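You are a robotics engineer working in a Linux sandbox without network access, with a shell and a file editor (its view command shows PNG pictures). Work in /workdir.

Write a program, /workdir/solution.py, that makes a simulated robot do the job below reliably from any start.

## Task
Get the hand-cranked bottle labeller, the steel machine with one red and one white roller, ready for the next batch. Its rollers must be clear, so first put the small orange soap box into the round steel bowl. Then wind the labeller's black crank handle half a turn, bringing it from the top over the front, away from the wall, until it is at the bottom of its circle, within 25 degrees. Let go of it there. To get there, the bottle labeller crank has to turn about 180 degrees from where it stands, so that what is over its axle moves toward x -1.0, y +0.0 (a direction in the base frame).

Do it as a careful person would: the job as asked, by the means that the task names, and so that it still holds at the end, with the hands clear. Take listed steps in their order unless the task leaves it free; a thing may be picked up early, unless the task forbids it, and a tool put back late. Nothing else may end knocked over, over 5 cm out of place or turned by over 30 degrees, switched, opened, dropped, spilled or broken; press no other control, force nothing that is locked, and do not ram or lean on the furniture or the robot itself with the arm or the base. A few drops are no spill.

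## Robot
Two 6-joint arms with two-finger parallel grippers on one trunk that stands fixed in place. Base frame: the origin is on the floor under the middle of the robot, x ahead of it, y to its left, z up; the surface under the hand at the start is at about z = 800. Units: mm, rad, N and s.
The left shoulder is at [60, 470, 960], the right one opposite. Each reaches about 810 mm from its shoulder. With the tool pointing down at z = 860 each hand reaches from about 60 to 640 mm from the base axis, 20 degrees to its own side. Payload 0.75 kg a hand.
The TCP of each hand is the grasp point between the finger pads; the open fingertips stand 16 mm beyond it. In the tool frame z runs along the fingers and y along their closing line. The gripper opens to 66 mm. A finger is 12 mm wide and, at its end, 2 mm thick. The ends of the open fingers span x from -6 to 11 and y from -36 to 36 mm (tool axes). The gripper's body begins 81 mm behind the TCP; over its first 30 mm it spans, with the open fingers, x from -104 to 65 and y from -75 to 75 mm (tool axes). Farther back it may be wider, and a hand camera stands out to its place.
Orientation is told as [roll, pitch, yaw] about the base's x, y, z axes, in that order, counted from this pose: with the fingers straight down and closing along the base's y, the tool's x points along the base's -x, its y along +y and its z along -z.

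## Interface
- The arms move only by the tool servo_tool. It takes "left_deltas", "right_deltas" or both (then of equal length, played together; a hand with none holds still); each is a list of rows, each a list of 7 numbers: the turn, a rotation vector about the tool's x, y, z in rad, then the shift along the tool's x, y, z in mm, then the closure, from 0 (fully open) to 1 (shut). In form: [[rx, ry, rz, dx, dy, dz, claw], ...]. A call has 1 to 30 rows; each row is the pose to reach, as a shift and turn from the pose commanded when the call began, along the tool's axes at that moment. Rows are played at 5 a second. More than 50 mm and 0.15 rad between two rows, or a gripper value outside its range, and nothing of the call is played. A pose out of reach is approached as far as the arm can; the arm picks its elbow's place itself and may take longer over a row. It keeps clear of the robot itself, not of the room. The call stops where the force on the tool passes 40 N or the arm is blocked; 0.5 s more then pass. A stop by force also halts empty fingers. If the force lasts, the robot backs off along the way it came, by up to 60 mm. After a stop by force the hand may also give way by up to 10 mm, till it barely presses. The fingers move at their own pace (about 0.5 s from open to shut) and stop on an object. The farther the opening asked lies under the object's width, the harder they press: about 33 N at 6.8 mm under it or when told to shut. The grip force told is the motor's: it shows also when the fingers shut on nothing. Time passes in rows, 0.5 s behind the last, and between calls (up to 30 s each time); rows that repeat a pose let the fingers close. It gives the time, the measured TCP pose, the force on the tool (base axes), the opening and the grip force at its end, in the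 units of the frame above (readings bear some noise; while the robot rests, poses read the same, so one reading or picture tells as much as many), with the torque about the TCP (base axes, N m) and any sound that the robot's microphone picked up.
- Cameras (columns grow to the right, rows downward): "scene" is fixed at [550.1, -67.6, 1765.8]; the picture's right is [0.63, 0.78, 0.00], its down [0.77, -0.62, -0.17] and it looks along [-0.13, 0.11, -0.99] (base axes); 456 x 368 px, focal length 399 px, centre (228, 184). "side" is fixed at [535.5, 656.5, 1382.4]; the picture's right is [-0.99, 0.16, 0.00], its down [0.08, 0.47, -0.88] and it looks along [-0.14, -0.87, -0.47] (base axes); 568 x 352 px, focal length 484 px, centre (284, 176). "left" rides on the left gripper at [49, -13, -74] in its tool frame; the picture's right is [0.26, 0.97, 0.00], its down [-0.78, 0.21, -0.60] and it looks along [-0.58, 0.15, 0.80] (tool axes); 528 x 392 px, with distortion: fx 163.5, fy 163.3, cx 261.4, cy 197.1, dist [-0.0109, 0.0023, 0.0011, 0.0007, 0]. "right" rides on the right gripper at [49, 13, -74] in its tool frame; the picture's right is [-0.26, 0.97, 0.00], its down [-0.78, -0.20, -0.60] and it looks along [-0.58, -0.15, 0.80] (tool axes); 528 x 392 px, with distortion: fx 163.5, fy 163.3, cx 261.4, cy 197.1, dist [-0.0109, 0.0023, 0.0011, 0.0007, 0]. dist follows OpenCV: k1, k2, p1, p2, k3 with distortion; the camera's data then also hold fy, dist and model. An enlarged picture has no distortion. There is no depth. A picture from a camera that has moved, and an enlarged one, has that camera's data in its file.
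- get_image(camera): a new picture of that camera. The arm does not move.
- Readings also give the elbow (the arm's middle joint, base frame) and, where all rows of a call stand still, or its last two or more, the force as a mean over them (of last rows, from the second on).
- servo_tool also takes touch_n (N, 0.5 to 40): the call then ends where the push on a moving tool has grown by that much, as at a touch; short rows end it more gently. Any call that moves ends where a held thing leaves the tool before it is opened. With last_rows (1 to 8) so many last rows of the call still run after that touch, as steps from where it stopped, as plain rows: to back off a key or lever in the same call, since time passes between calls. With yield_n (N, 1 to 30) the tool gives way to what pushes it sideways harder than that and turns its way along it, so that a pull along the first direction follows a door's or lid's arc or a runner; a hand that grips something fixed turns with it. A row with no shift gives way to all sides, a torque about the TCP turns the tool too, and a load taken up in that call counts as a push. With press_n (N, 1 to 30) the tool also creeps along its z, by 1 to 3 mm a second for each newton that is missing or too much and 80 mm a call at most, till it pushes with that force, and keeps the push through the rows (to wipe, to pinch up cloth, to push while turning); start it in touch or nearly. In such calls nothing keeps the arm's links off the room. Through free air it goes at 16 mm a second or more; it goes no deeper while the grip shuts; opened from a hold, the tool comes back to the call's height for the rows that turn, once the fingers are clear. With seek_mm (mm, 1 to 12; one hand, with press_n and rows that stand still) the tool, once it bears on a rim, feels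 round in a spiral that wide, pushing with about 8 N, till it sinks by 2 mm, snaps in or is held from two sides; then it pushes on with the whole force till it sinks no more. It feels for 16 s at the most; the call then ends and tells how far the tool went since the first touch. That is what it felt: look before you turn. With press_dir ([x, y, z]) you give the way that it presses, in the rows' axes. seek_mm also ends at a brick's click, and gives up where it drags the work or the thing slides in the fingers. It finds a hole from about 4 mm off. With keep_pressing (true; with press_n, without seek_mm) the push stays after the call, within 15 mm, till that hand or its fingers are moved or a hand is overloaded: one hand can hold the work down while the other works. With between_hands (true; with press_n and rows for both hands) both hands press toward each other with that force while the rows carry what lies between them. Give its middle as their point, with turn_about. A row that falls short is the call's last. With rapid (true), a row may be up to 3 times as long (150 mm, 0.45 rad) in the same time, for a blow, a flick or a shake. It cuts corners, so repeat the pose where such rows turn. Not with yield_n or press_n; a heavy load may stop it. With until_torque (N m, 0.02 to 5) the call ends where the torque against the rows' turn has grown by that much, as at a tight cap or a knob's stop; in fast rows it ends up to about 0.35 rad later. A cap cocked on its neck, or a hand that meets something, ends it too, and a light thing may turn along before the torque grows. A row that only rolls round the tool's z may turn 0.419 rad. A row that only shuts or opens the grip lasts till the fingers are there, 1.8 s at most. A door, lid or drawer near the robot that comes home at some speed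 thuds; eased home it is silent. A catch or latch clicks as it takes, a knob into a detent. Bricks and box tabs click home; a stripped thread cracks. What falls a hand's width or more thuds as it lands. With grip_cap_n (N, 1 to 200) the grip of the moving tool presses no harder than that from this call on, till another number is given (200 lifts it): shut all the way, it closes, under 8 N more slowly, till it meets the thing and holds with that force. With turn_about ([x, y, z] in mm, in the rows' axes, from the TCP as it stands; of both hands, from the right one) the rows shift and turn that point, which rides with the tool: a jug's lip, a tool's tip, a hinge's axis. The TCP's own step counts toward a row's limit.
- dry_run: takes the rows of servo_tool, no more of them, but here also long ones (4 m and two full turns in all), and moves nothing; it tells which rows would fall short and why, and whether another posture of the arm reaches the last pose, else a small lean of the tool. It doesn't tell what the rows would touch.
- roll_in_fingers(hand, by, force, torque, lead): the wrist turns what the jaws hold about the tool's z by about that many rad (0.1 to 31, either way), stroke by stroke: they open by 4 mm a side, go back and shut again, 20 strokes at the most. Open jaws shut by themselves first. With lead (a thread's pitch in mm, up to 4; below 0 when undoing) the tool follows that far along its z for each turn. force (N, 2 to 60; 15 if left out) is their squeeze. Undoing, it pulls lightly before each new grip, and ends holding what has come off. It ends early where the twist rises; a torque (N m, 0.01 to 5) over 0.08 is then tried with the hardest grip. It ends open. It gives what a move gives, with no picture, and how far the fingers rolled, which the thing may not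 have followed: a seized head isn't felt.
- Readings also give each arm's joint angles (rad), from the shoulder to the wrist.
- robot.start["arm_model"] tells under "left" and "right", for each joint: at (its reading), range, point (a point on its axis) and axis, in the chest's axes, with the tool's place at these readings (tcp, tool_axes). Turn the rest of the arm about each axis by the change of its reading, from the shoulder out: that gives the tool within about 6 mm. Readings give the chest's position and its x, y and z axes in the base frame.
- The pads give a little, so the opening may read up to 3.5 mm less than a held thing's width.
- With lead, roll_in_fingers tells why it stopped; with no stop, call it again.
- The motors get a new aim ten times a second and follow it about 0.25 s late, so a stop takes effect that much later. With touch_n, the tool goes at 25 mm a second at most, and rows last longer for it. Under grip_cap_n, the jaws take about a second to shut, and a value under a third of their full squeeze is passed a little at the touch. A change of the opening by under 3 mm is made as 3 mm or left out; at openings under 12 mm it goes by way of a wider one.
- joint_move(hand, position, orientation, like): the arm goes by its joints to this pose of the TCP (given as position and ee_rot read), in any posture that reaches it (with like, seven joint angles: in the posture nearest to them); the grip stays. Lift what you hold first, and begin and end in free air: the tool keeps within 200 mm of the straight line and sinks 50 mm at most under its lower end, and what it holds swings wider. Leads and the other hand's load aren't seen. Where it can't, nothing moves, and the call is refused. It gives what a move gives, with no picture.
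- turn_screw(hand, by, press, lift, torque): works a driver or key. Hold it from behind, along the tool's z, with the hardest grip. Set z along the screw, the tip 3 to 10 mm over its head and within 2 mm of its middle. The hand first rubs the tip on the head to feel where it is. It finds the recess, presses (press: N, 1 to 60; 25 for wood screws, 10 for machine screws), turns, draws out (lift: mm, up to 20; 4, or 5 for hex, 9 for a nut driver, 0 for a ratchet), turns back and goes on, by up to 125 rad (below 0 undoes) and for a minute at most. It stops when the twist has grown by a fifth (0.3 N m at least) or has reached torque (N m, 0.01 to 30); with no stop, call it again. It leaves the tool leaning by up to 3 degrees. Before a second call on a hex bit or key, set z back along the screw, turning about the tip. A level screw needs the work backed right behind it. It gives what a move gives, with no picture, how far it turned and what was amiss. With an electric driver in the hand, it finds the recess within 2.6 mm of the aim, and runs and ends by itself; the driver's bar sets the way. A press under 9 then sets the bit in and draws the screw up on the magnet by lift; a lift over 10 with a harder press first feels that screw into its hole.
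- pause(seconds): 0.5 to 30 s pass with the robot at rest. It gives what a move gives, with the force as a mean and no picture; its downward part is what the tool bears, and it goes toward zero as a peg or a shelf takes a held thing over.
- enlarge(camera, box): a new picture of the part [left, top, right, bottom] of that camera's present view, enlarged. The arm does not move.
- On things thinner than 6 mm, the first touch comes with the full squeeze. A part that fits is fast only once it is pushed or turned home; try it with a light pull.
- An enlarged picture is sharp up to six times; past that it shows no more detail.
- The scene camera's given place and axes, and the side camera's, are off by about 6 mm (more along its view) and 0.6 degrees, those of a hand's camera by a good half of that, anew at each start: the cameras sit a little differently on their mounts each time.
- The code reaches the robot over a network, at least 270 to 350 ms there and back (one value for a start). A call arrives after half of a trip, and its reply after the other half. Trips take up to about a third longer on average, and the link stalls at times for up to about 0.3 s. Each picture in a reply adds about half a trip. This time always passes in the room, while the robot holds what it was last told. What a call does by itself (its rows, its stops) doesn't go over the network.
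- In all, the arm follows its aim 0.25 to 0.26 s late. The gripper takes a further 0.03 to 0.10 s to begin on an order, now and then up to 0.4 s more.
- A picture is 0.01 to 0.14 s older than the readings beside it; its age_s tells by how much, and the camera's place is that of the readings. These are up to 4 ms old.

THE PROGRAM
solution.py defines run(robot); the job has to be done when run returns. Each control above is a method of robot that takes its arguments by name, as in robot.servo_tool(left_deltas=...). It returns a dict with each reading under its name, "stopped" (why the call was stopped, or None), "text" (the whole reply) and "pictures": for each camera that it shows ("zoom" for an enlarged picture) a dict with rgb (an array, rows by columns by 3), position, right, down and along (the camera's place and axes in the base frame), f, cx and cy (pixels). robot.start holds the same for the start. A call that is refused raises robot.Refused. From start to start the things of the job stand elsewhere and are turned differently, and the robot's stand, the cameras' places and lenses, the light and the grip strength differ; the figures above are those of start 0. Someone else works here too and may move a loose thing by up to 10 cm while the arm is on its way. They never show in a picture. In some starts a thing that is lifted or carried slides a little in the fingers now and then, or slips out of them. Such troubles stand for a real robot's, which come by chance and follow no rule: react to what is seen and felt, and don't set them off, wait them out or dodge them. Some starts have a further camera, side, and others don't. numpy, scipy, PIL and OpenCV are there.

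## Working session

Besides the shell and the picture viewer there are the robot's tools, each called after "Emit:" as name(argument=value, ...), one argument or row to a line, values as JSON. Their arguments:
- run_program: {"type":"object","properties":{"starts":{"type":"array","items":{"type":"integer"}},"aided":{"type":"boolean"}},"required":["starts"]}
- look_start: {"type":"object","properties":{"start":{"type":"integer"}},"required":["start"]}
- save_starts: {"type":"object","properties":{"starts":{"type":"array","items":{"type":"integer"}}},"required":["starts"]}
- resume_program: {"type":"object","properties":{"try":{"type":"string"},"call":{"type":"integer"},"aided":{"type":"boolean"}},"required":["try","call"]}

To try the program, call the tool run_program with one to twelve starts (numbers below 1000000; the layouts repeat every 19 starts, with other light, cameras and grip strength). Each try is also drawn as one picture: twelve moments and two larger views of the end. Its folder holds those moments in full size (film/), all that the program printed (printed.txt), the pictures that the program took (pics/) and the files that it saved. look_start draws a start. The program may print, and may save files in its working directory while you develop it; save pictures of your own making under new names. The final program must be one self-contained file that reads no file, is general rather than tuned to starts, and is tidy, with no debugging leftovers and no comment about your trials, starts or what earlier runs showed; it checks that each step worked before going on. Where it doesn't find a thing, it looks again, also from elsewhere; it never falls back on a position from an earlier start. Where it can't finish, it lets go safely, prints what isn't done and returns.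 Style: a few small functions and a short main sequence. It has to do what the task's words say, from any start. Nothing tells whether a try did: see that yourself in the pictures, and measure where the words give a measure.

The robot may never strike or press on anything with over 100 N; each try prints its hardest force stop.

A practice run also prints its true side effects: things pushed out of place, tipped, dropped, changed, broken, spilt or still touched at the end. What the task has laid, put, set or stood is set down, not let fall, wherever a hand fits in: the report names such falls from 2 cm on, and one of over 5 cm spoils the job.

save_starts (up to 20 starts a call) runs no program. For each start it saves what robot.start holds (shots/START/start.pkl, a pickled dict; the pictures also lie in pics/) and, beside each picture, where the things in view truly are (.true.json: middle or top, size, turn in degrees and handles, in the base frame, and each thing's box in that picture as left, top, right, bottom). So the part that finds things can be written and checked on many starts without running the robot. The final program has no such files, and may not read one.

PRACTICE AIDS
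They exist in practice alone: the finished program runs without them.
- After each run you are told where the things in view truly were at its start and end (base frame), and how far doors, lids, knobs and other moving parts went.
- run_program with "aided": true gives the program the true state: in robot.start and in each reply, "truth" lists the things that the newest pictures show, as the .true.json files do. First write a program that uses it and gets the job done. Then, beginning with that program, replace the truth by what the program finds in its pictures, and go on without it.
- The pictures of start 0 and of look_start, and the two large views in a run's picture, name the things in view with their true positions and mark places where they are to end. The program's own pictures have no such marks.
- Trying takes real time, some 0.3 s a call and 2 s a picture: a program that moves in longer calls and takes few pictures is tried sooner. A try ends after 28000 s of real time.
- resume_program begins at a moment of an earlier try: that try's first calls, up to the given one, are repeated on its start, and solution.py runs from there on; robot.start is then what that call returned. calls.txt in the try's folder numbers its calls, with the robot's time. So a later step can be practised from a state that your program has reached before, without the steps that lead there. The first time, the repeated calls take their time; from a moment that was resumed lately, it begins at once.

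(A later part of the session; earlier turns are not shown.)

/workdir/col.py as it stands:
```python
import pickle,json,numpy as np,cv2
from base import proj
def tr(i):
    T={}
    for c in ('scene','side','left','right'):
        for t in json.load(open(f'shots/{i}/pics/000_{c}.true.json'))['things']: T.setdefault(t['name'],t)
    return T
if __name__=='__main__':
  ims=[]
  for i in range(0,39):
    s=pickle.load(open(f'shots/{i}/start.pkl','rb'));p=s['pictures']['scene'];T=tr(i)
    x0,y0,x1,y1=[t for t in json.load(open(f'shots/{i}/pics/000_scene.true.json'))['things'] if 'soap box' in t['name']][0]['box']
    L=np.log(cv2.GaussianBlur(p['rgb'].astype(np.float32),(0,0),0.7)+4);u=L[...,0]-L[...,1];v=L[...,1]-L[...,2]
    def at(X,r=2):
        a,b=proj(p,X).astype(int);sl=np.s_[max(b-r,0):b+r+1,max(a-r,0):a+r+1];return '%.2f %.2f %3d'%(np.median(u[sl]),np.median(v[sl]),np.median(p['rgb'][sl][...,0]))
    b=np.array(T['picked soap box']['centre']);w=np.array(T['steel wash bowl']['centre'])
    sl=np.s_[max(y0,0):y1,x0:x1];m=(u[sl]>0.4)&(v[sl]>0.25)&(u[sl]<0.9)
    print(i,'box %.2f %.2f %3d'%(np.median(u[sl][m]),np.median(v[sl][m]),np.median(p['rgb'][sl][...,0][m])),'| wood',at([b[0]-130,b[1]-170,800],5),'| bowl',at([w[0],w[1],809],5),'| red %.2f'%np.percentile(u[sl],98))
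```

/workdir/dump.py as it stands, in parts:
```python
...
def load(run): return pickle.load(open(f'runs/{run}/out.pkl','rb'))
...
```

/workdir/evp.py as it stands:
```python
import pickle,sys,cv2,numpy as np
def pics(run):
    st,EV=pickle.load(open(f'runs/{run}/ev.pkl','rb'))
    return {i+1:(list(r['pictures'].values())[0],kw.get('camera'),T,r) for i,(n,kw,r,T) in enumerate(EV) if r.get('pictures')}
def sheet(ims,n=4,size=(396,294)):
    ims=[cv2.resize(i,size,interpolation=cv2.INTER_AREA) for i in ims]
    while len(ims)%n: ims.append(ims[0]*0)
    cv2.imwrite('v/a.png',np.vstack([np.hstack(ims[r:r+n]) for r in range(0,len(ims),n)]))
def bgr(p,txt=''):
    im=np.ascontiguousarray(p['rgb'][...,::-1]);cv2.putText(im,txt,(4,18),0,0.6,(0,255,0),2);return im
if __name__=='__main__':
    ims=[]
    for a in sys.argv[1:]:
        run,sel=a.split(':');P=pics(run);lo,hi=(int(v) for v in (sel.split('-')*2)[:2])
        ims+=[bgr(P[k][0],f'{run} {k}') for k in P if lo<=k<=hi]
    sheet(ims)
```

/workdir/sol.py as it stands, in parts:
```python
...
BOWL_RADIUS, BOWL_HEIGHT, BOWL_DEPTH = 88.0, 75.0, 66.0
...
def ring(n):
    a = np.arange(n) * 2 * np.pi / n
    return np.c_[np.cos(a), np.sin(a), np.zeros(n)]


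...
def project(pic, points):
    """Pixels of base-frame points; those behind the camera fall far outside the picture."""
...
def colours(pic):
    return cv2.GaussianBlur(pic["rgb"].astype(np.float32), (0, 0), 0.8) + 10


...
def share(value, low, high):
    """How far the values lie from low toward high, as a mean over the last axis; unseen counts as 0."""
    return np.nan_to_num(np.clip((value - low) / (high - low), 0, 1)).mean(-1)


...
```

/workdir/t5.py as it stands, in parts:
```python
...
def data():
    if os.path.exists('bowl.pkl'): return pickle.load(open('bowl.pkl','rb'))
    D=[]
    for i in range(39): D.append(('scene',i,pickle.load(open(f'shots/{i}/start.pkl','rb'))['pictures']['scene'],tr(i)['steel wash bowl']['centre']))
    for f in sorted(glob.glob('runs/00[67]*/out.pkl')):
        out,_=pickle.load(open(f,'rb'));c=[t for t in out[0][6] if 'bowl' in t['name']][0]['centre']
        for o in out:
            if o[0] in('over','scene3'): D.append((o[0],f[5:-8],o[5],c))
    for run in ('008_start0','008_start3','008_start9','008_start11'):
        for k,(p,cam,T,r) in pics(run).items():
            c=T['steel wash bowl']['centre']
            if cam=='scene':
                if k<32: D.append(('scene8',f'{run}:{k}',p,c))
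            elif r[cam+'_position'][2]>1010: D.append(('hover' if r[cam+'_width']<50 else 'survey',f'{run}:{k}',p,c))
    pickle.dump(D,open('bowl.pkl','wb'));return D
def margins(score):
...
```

View /workdir/v/a.png

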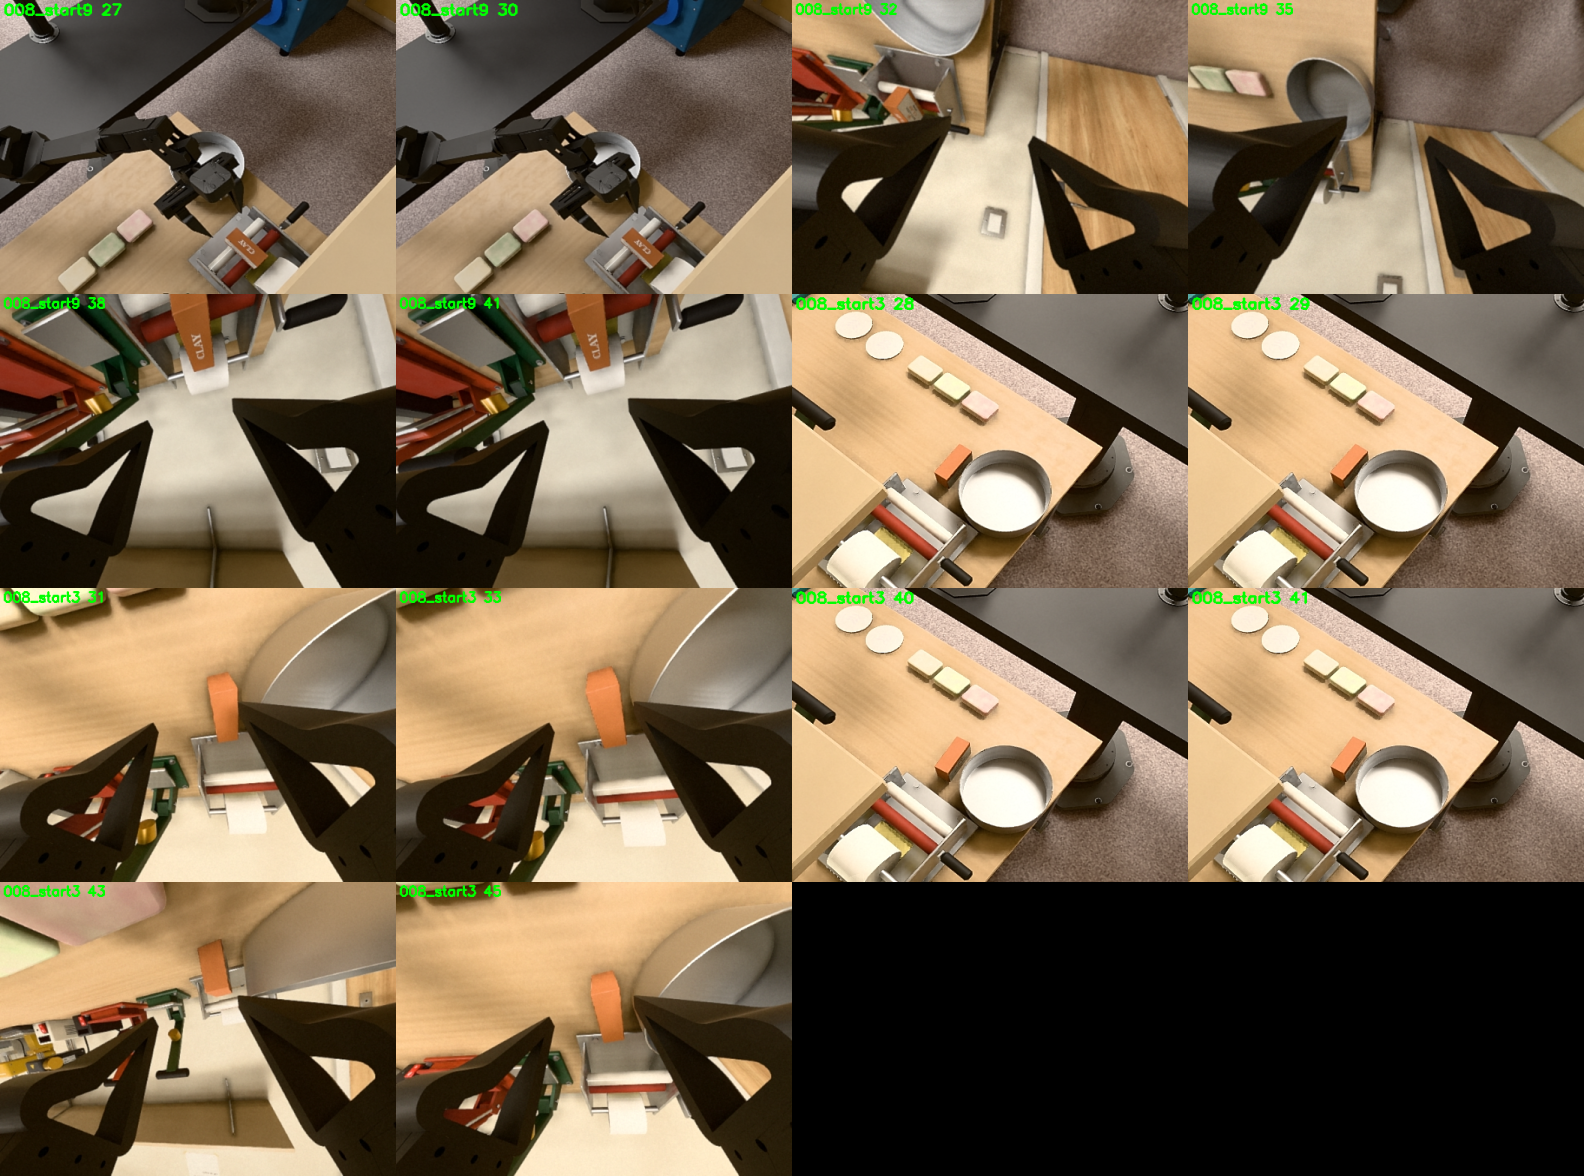

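```bash
cd /workdir && sed -E 's/ +/ /g' runs/008_start9/log.txt | sed -n '26,46p' | cut -c1-170; python - <<'E'
import pickle
st,EV=pickle.load(open('/workdir/runs/008_start9/ev.pkl','rb'))
for i in (22,25,28): print(EV[i][2]['text'][:400].replace('\n',' | '), EV[i][2]['right_joint angles'])
print(st['arm_model']['right']['range'])
E
sed -E 's/ +/ /g' runs/008_start3/log.txt | sed -n '21,60p' | cut -c1-150
```

```text
24 r 47.0 [ 626. -90. 1060.] lag [-1. 3. -2.] F [-18. -18. -6.] w 55 c -0.0 
25 r 48.2 [ 626. -88. 1054.] lag [-1. 1. 4.] F [9. 8. 6.] w 66 c -0.0 
# 25 let_go None box [675, -80, 917] 180.0 2 crank -0.0
26 r 49.5 [ 617. -92. 1070.] lag [-317. -238. 22.] F [-12. -11. -4.] w 66 c -0.0 
# 27 search None box [675, -80, 917] 180.0 2 crank -0.0
28 l 51.2 [ 299. 330. 1068.] lag [ 1. -0. 2.] F [ 2. -1. 1.] w 66 c -0.0 
29 r 52.2 [ 617. -93. 1073.] lag [-317. -237. -3.] F [-10. -9. -1.] w 66 c -0.0 
# 30 search None box [675, -80, 917] 180.0 2 crank -0.0
31 l 56.4 [ 497. 145. 1050.] lag [ 3. -5. -0.] F [-15. 12. -6.] w 66 c -0.0 
33 l 60.0 [ 304. 328. 1089.] lag [-4. 2. 3.] F [13. -8. 5.] w 66 c -0.0 
# 33 search None box [675, -80, 917] 180.0 2 crank -0.0
34 l 63.3 [ 398. 144. 1051.] lag [ 2. -4. -1.] F [-13. 14. -7.] w 66 c -0.0 
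36 l 66.4 [ 303. 327. 1090.] lag [-3. 3. 2.] F [11. -8. 6.] w 66 c -0.0 
# 36 search None box [675, -80, 917] 180.0 2 crank -0.0
37 r 67.7 [ 620. -91. 1053.] lag [-120. -49. -3.] F [ 3. 3. -3.] w 66 c -0.0 
39 r 69.2 [ 620. -91. 1053.] lag [-320. -239. 39.] F [ 3. 2. -3.] w 66 c -0.0 
# 39 search None box [675, -80, 917] 180.0 2 crank -0.0
40 r 70.5 [ 620. -91. 1053.] lag [-220. -49. -3.] F [ 2. 3. -3.] w 66 c -0.0 
42 r 72.1 [ 621. -90. 1049.] lag [-321. -240. 43.] F [ 2. 3. -5.] w 66 c -0.0 
# 42 search None box [675, -80, 917] 180.0 2 crank -0.0
43 l 73.4 [ 302. 329. 1070.] lag [-2. 1. 0.] F [10. -8. 8.] w 66 c -0.0 
t: 43.6 | left_position: [299.1, 330.0, 1067.2] | left_ee_rot: [-0.004, 0.009, 0.002] | left_force: [2.5, -1.9, 0.0] | left_mean force: [2.62, -1.99, 0.05] | left_wrist_torque: [0.01, 0.05, 0.03] | left_width: 65.9 | left_finger_force: 0.1 | left_joint angles: [0.524, -0.267, 0.0, 1.831, 0.009, 1.583, 0.524] | left_elbow: [41.1, 480.8, 1264.9] | right_position: [647.9, -87.0, 917.7] | right_ee_rot: [0.007, -0.894, -0.0 [0.726, 0.967, 0.0, 0.733, -0.761, 0.857, 1.077]
t: 49.5 | left_position: [299.0, 330.1, 1067.4] | left_ee_rot: [-0.005, 0.009, 0.002] | left_force: [3.1, -1.2, 0.0] | left_wrist_torque: [0.04, 0.0, -0.01] | left_width: 65.9 | left_finger_force: 0.1 | left_joint angles: [0.524, -0.267, 0.0, 1.831, 0.009, 1.583, 0.524] | left_elbow: [41.1, 480.8, 1264.9] | right_position: [617.3, -92.3, 1069.8] | right_ee_rot: [0.007, -0.857, -0.011] | right_force: [-12.0, -10.9, -4.2 [0.749, 0.911, 0.0, 0.305, -0.567, 1.278, 0.737]
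t: 52.2 | left_position: [299.0, 330.1, 1067.5] | left_ee_rot: [-0.005, 0.009, 0.002] | left_force: [2.4, -0.9, 0.7] | left_wrist_torque: [0.06, -0.01, 0.02] | left_width: 65.9 | left_finger_force: 0.1 | left_joint angles: [0.524, -0.269, 0.0, 1.831, 0.009, 1.583, 0.524] | left_elbow: [41.1, 480.8, 1264.9] | right_position: [617.3, -92.9, 1073.0] | right_ee_rot: [0.014, -0.859, -0.016] | right_force: [-9.9, -8.9, -1.2] [0.749, 0.913, 0.0, 0.291, -0.565, 1.283, 0.733]
[[-3.05433, 3.05433], [-1.81514, 1.22173], [0.0, 0.0], [0.03491, 3.10669], [-3.05433, 3.05433], [-1.8326, 2.19911], [-3.05433, 3.05433]]
20 r 39.8 [608. -91. 939.] lag [ 39. -2. -18.] F [-35. -16. 11.] w 32 c -0.0 
# 20 set_in_bowl False box [613, -84, 901] -124.0 37 crank -0.0
21 r 42.7 [ 601. -94. 1027.] lag [25. 18. 4.] F [-18. -19. -5.] w 32 c -0.0 
22 r 48.0 [621. -92. 944.] lag [25. 16. -4.] F [-18. -16. 4.] w 32 c -0.0 
23 r 49.6 [ 597. -105. 930.] lag [24. 13. 14.] F [16. 17. -1.] w 32 c -0.0 
24 r 50.9 [ 596. -106. 929.] lag [24. 13. 15.] F [11. 11. -2.] w 56 c -0.0 
25 r 54.4 [ 548. -120. 1041.] lag [23. 14. 27.] F [ 1. -0. -9.] w 56 c -0.0 
26 r 55.5 [ 548. -119. 1042.] lag [23. 14. 25.] F [ 1. 0. -8.] w 66 c -0.0 
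# 26 let_go None box [522, -113, 830] 4.0 180 crank -0.0
27 r 58.9 [ 279. -342. 1087.] lag [21. 12. 5.] F [11. 6. 6.] w 66 c -0.0 
# 28 search [504. 4. 875.] box [522, -113, 830] 4.0 180 crank -0.0
# 29 find_box [ 512. -123. 824.] box [522, -113, 830] 4.0 180 crank -0.0
30 r 64.8 [ 470. -142. 934.] lag [26. 18. -0.] F [-15. -13. -3.] w 66 c -0.0 
# 31 find_box [ 522. -106. 835.] box [522, -113, 830] 4.0 180 crank -0.0
32 r 68.8 [ 486. -123. 910.] lag [25. 16. 1.] F [-17. -16. -3.] w 66 c -0.0 
# 33 find_box [ 522. -107. 833.] box [522, -113, 830] 4.0 180 crank -0.0
34 r 73.0 [ 487. -121. 888.] lag [26. 13. 0.] F [-18. -16. -2.] w 66 c -0.0 
35 r 76.7 [ 492. -122. 856.] lag [26. 14. -2.] F [-17. -14. 2.] w 66 c -0.0 
36 r 78.1 [ 466. -138. 836.] lag [26. 16. 20.] F [19. 15. -4.] w 66 c -0.0 
37 r 79.2 [ 465. -138. 836.] lag [27. 16. 20.] F [18. 14. -4.] w 66 c -0.0 
38 r 82.7 [ 428. -156. 927.] lag [25. 17. 20.] F [ 0. -0. -8.] w 66 c -0.0 
# 38 pick_box None box [522, -113, 830] 4.0 180 crank -0.0
39 r 85.5 [ 276. -342. 1085.] lag [24. 12. 7.] F [10. 7. 6.] w 66 c -0.0 
# 40 search [506. 8. 875.] box [522, -113, 830] 4.0 180 crank -0.0
# 41 find_box [ 510. -126. 823.] box [522, -113, 830] 4.0 180 crank -0.0
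42 r 91.5 [ 380. -140. 889.] lag [26. 17. 0.] F [ -3. -13. 4.] w 66 c -0.0 
# 43 find_box [ 508. -116. 825.] box [522, -113, 830] 4.0 180 crank -0.0
44 r 96.9 [ 471. -131. 923.] lag [26. 14. -1.] F [-17. -13. -3.] w 66 c -0.0 
# 45 find_box [ 518. -111. 839.] box [522, -113, 830] 4.0 180 crank -0.0
46 r 100.7 [ 479. -126. 915.] lag [27. 14. -1.] F [-18. -15. -3.] w 66 c -0.0 
# 47 find_box [ 522. -111. 832.] box [522, -113, 830] 4.0 180 crank -0.0
48 r 105.4 [ 486. -126. 888.] lag [27. 14. -0.] F [-18. -14. -3.] w 66 c -0.0 
49 r 109.1 [ 491. -124. 853.] lag [27. 13. 0.] F [-18. -14. -0.] w 66 c -0.0 
50 r 110.8 [ 464. -140. 835.] lag [27. 16. 18.] F [18. 14. -4.] w 66 c -0.0 
51 r 111.8 [ 464. -140. 835.] lag [27. 16. 18.] F [18. 15. -4.] w 66 c -0.0 
52 r 115.2 [ 426. -158. 926.] lag [26. 17. 20.] F [ 0. -1. -8.] w 66 c -0.0 
# 52 pick_box None box [521, -116, 830] 9.0 180 crank -0.0
53 r 118.1 [ 278. -342. 1087.] lag [22. 12. 5.] F [10. 7. 5.] w 66 c -0.0 
# 54 search [506. 8. 875.] box [521, -116, 830] 9.0 180 crank -0.0
# 55 find_box [ 510. -126. 823.] box [521, -116, 830] 9.0 180 crank -0.0
```

```bash
cd /workdir && sed -i "s/elif r\[cam+'_position'\]\[2\]>1010: D.append(('hover' if r\[cam+'_width'\]<50 else 'survey'/elif p['position'][2]>1040 and abs(p['position'][0]-c[0])<200: D.append(('hover' if T['picked soap box']['centre'][2]>960 else 'survey'/" t5.py && python t5.py
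```

```text
bowl_score
scene   n=39 true min 0.64 med 0.92 | false max 0.55 med 0.49 | worst [(31, 0.64, 0.55), (16, 0.82, 0.55)]
over    n=18 true min 0.34 med 0.38 | false max 0.51 med 0.45 | worst [('007_start17', 0.34, 0.5), ('007_start4', 0.38, 0.51)]
scene3  n=18 true min 0.76 med 0.91 | false max 0.59 med 0.50 | worst [('006_start11', 0.76, 0.55), ('006_start5', 0.93, 0.59)]
scene8  n=20 true min 0.53 med 0.88 | false max 0.47 med 0.44 | worst [('008_start9:30', 0.53, 0.44), ('008_start9:27', 0.53, 0.44)]
hover   n=13 true min 0.30 med 0.40 | false max 0.60 med 0.42 | worst [('008_start11:40', 0.4, 0.59), ('008_start11:64', 0.42, 0.59)]
survey  n=4 true min 0.00 med 0.24 | false max 0.35 med 0.28 | worst [('008_start9:41', 0.0, 0.23), ('008_start9:38', 0.0, 0.22)]
v2
scene   n=39 true min 0.40 med 0.67 | false max 0.42 med 0.36 | worst [(31, 0.4, 0.39), (24, 0.52, 0.37)]
over    n=18 true min 0.37 med 0.41 | false max 0.39 med 0.33 | worst [('006_start13', 0.38, 0.38), ('006_start5', 0.37, 0.36)]
scene3  n=18 true min 0.50 med 0.61 | false max 0.42 med 0.35 | worst [('006_start11', 0.52, 0.4), ('007_start7', 0.54, 0.4)]
scene8  n=20 true min 0.37 med 0.74 | false max 0.42 med 0.38 | worst [('008_start9:30', 0.37, 0.4), ('008_start9:27', 0.37, 0.39)]
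hover   n=13 true min 0.33 med 0.39 | false max 0.41 med 0.35 | worst [('008_start0:68', 0.34, 0.38), ('008_start0:91', 0.37, 0.37)]
survey  n=4 true min 0.00 med 0.19 | false max 0.34 med 0.20 | worst [('008_start9:38', 0.0, 0.08), ('008_start9:41', 0.0, 0.07)]
v3
scene   n=39 true min 0.48 med 0.90 | false max 0.48 med 0.37 | worst [(31, 0.48, 0.43), (17, 0.59, 0.35)]
over    n=18 true min 0.31 med 0.36 | false max 0.40 med 0.34 | worst [('006_start13', 0.34, 0.4), ('007_start17', 0.31, 0.33)]
scene3  n=18 true min 0.61 med 0.87 | false max 0.46 med 0.37 | worst [('007_start17', 0.61, 0.4), ('006_start11', 0.72, 0.38)]
scene8  n=20 true min 0.55 med 0.87 | false max 0.46 med 0.39 | worst [('008_start9:30', 0.55, 0.4), ('008_start9:27', 0.55, 0.39)]
hover   n=13 true min 0.28 med 0.34 | false max 0.41 med 0.34 | worst [('008_start3:16', 0.32, 0.41), ('008_start0:68', 0.35, 0.4)]
survey  n=4 true min 0.00 med 0.20 | false max 0.31 med 0.20 | worst [('008_start9:41', 0.0, 0.13), ('008_start9:38', 0.0, 0.12)]
```

```bash
cd /workdir && python - <<'E'
import pickle
for run,idx in (('008_start9',(25,28)),('008_start3',(19,20))):
    st,EV=pickle.load(open(f'/workdir/runs/{run}/ev.pkl','rb'))
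    for i in idx:
        r=EV[i][2];print(i,r['stopped'],[l for l in r['text'].split('\n') if not l.startswith(('left_','right_','chest','t:'))],[k for k in r if not k.startswith(('left_','right_','chest'))])
E
cat > t6.py <<'E'
from t5 import *
def mk(blur,eps,lo,hi,n=48):
    def f(pic,places):
        L=cv2.GaussianBlur(np.log(colours(pic))@np.float32([[0,1],[0.5,0],[0,-1]]),(0,0),blur)
        gy,gx=np.gradient(L,axis=(0,1));G=gx+1j*gy
        T=np.pad((G**2).sum(-1)/((abs(G)**2).sum(-1)+eps**2),1)
        uv=project(pic,places[:,None]+BOWL_RADIUS*ring(n))
        t=(np.roll(uv,1,1)-np.roll(uv,-1,1))@[1,1j]
        u,v=np.moveaxis(np.clip(uv+1.5,0,np.array(T.shape[::-1])-1).astype(int),-1,0)
        return share(-(T[v,u]*np.exp(-2j*np.angle(t))).real,lo,hi)
    return f
if __name__=='__main__':
  for a in ((1.2,0.004,0.7,0.95),(1.2,0.008,0.6,0.9),(1.2,0.003,0.85,0.97)): print(a);margins(mk(*a))
E
time python t6.py
```

```text
25 None ['right hand out of reach, approached as far as the arm can: row 1 (row 1: the arm is stretched; short by 5.0 mm and 0.017 rad)', "right joints allow a turn about the tool's z of: [2.269, -3.665]"] ['stopped', 'text', 't', 'right hand out of reach, approached as far as the arm can', "right joints allow a turn about the tool's z of", 'truth', 'pictures']
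28 None ['right hand out of reach, approached as far as the arm can: row 1 (row 1: the arm is stretched; short by 29.0 mm and 0.0 rad)', "right joints allow a turn about the tool's z of: [2.269, -3.665]"] ['stopped', 'text', 't', 'right hand out of reach, approached as far as the arm can', "right joints allow a turn about the tool's z of", 'truth', 'pictures']
19 None ["right joints allow a turn about the tool's z of: [3.316, -2.618]"] ['stopped', 'text', 't', "right joints allow a turn about the tool's z of", 'truth', 'pictures']
20 None ["right joints allow a turn about the tool's z of: [1.92, -4.189]"] ['stopped', 'text', 't', "right joints allow a turn about the tool's z of", 'truth', 'pictures']
(1.2, 0.004, 0.7, 0.95)
scene   n=39 true min 0.45 med 0.97 | false max 0.74 med 0.45 | worst [(31, 0.45, 0.4), (14, 0.87, 0.66)]
over    n=18 true min 0.33 med 0.44 | false max 0.45 med 0.38 | worst [('007_start9', 0.36, 0.45), ('007_start15', 0.33, 0.4)]
scene3  n=18 true min 0.81 med 0.95 | false max 0.79 med 0.52 | worst [('007_start14', 0.84, 0.77), ('007_start4', 0.93, 0.79)]
scene8  n=20 true min 0.53 med 0.97 | false max 0.79 med 0.50 | worst [('008_start9:27', 0.53, 0.48), ('008_start9:30', 0.54, 0.47)]
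hover   n=13 true min 0.33 med 0.46 | false max 0.47 med 0.37 | worst [('008_start9:19', 0.38, 0.47), ('008_start0:19', 0.33, 0.35)]
survey  n=4 true min 0.00 med 0.22 | false max 0.27 med 0.19 | worst [('008_start9:38', 0.0, 0.13), ('008_start9:41', 0.0, 0.12)]
(1.2, 0.008, 0.6, 0.9)
scene   n=39 true min 0.48 med 0.99 | false max 0.75 med 0.44 | worst [(31, 0.48, 0.46), (14, 0.9, 0.69)]
over    n=18 true min 0.33 med 0.42 | false max 0.50 med 0.41 | worst [('007_start9', 0.37, 0.48), ('006_start5', 0.35, 0.46)]
scene3  n=18 true min 0.85 med 0.97 | false max 0.80 med 0.54 | worst [('007_start14', 0.88, 0.8), ('007_start4', 0.96, 0.77)]
scene8  n=20 true min 0.56 med 0.99 | false max 0.77 med 0.50 | worst [('008_start9:27', 0.56, 0.5), ('008_start9:30', 0.57, 0.49)]
hover   n=13 true min 0.33 med 0.47 | false max 0.50 med 0.40 | worst [('008_start9:19', 0.38, 0.49), ('008_start0:68', 0.38, 0.4)]
survey  n=4 true min 0.00 med 0.22 | false max 0.27 med 0.20 | worst [('008_start9:38', 0.0, 0.14), ('008_start9:41', 0.0, 0.14)]
(1.2, 0.003, 0.85, 0.97)
scene   n=39 true min 0.44 med 0.92 | false max 0.66 med 0.35 | worst [(31, 0.44, 0.29), (14, 0.76, 0.59)]
over    n=18 true min 0.28 med 0.39 | false max 0.40 med 0.30 | worst [('007_start9', 0.33, 0.4), ('007_start15', 0.28, 0.34)]
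scene3  n=18 true min 0.71 med 0.89 | false max 0.71 med 0.44 | worst [('007_start14', 0.78, 0.68), ('007_start2', 0.88, 0.71)]
scene8  n=20 true min 0.43 med 0.93 | false max 0.69 med 0.41 | worst [('008_start9:27', 0.43, 0.39), ('008_start9:30', 0.44, 0.4)]
hover   n=13 true min 0.31 med 0.41 | false max 0.40 med 0.33 | worst [('008_start9:19', 0.35, 0.4), ('008_start0:19', 0.31, 0.33)]
survey  n=4 true min 0.00 med 0.21 | false max 0.21 med 0.15 | worst [('008_start9:41', 0.0, 0.09), ('008_start9:38', 0.0, 0.08)]
real	0m41.051s
user	0m35.508s
sys	0m2.839s
```

```bash
cd /workdir && cat > t7.py <<'E'
from t5 import *
def mk(blur,eps,lo,hi,w0,w1,n=48):
    def f(pic,places):
        C=np.log(colours(pic))@np.float32([[0,1],[0.5,0],[0,-1]])
        L=cv2.GaussianBlur(C,(0,0),blur)
        gy,gx=np.gradient(L,axis=(0,1));G=gx+1j*gy
        T=(G**2).sum(-1)/((abs(G)**2).sum(-1)+eps**2)
        def at(layer,uv):
            layer=np.pad(layer,1,constant_values=np.nan)
            u,v=np.moveaxis(np.clip(uv+1.5,0,np.array(layer.shape[::-1])-1).astype(int),-1,0);return layer[v,u]
        uv,out,ins=(project(pic,places[:,None]+(BOWL_RADIUS+k)*ring(n)) for k in (0,6,-6))
        t=(np.roll(uv,1,1)-np.roll(uv,-1,1))@[1,1j]
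        al=np.clip((-(at(T,uv)*np.exp(-2j*np.angle(t))).real-lo)/(hi-lo),0,1)
        wi=at(C[...,1],ins);st=np.clip((at(C[...,1],out)-wi-w0)/(w1-w0),0,1)
        return np.nan_to_num(al*st).mean(-1)
    return f
if __name__=='__main__':
  for a in ((1.2,0.004,0.7,0.95,0.0,0.12),(1.2,0.003,0.85,0.97,-0.03,0.1)): print(a);margins(mk(*a))
E
time python t7.py
```

```text
(1.2, 0.004, 0.7, 0.95, 0.0, 0.12)
scene   n=39 true min 0.42 med 0.87 | false max 0.36 med 0.26 | worst [(31, 0.42, 0.36), (17, 0.65, 0.3)]
over    n=18 true min 0.32 med 0.43 | false max 0.38 med 0.30 | worst [('006_start5', 0.33, 0.38), ('007_start15', 0.32, 0.33)]
scene3  n=18 true min 0.68 med 0.85 | false max 0.30 med 0.26 | worst [('006_start11', 0.68, 0.29), ('007_start17', 0.76, 0.3)]
scene8  n=20 true min 0.46 med 0.85 | false max 0.29 med 0.27 | worst [('008_start9:27', 0.46, 0.25), ('008_start9:30', 0.48, 0.24)]
hover   n=13 true min 0.31 med 0.40 | false max 0.40 med 0.30 | worst [('008_start9:19', 0.34, 0.4), ('008_start0:68', 0.35, 0.37)]
survey  n=4 true min 0.00 med 0.22 | false max 0.21 med 0.13 | worst [('008_start9:38', 0.0, 0.09), ('008_start9:41', 0.0, 0.09)]
(1.2, 0.003, 0.85, 0.97, -0.03, 0.1)
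scene   n=39 true min 0.40 med 0.87 | false max 0.31 med 0.21 | worst [(31, 0.4, 0.27), (17, 0.56, 0.21)]
over    n=18 true min 0.28 med 0.39 | false max 0.31 med 0.26 | worst [('007_start15', 0.28, 0.29), ('006_start5', 0.31, 0.31)]
scene3  n=18 true min 0.63 med 0.84 | false max 0.29 med 0.22 | worst [('006_start11', 0.63, 0.22), ('007_start17', 0.68, 0.25)]
scene8  n=20 true min 0.39 med 0.84 | false max 0.27 med 0.22 | worst [('008_start9:27', 0.39, 0.19), ('008_start9:30', 0.41, 0.18)]
hover   n=13 true min 0.29 med 0.36 | false max 0.36 med 0.25 | worst [('008_start0:19', 0.29, 0.33), ('008_start9:19', 0.32, 0.35)]
survey  n=4 true min 0.00 med 0.21 | false max 0.17 med 0.11 | worst [('008_start9:38', 0.0, 0.08), ('008_start9:41', 0.0, 0.07)]
real	0m49.150s
user	0m43.628s
sys	0m3.165s
```

```bash
cd /workdir && cat > t8.py <<'E'
from t7 import *
from evp import sheet,bgr
f=mk(1.2,0.003,0.85,0.97,-0.03,0.1);ims=[]
np.set_printoptions(precision=0,suppress=True)
D=[d for d in data() if d[0]=='over'][::2]+[d for d in data() if d[0]=='hover'][::2]
for kind,name,p,c in D[:16]:
    c=np.array([c[0],c[1],875.]);s=np.arange(-132,133,6)
    P=c+np.stack(np.meshgrid(s,s,np.arange(-24,25,6)),-1).reshape(-1,3);S=f(p,P);d=norm((P-c)[:,:2],axis=1)
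    k=np.argmax(np.where(d<45,S,-9));j=np.argmax(np.where(d>55,S,-9))
    im=bgr(p,f'{S[k]:.2f}{P[k]-c} {S[j]:.2f}{P[j]-c}')
    for q,col in((P[k],(0,255,0)),(P[j],(0,0,255))):
        for u in project(p,q+88*ring(48)): cv2.circle(im,tuple(int(x) for x in np.clip(u,-99,999)),2,col,-1)
    ims.append(im)
sheet(ims)
E
python t8.py
```

```text
(no output)
```

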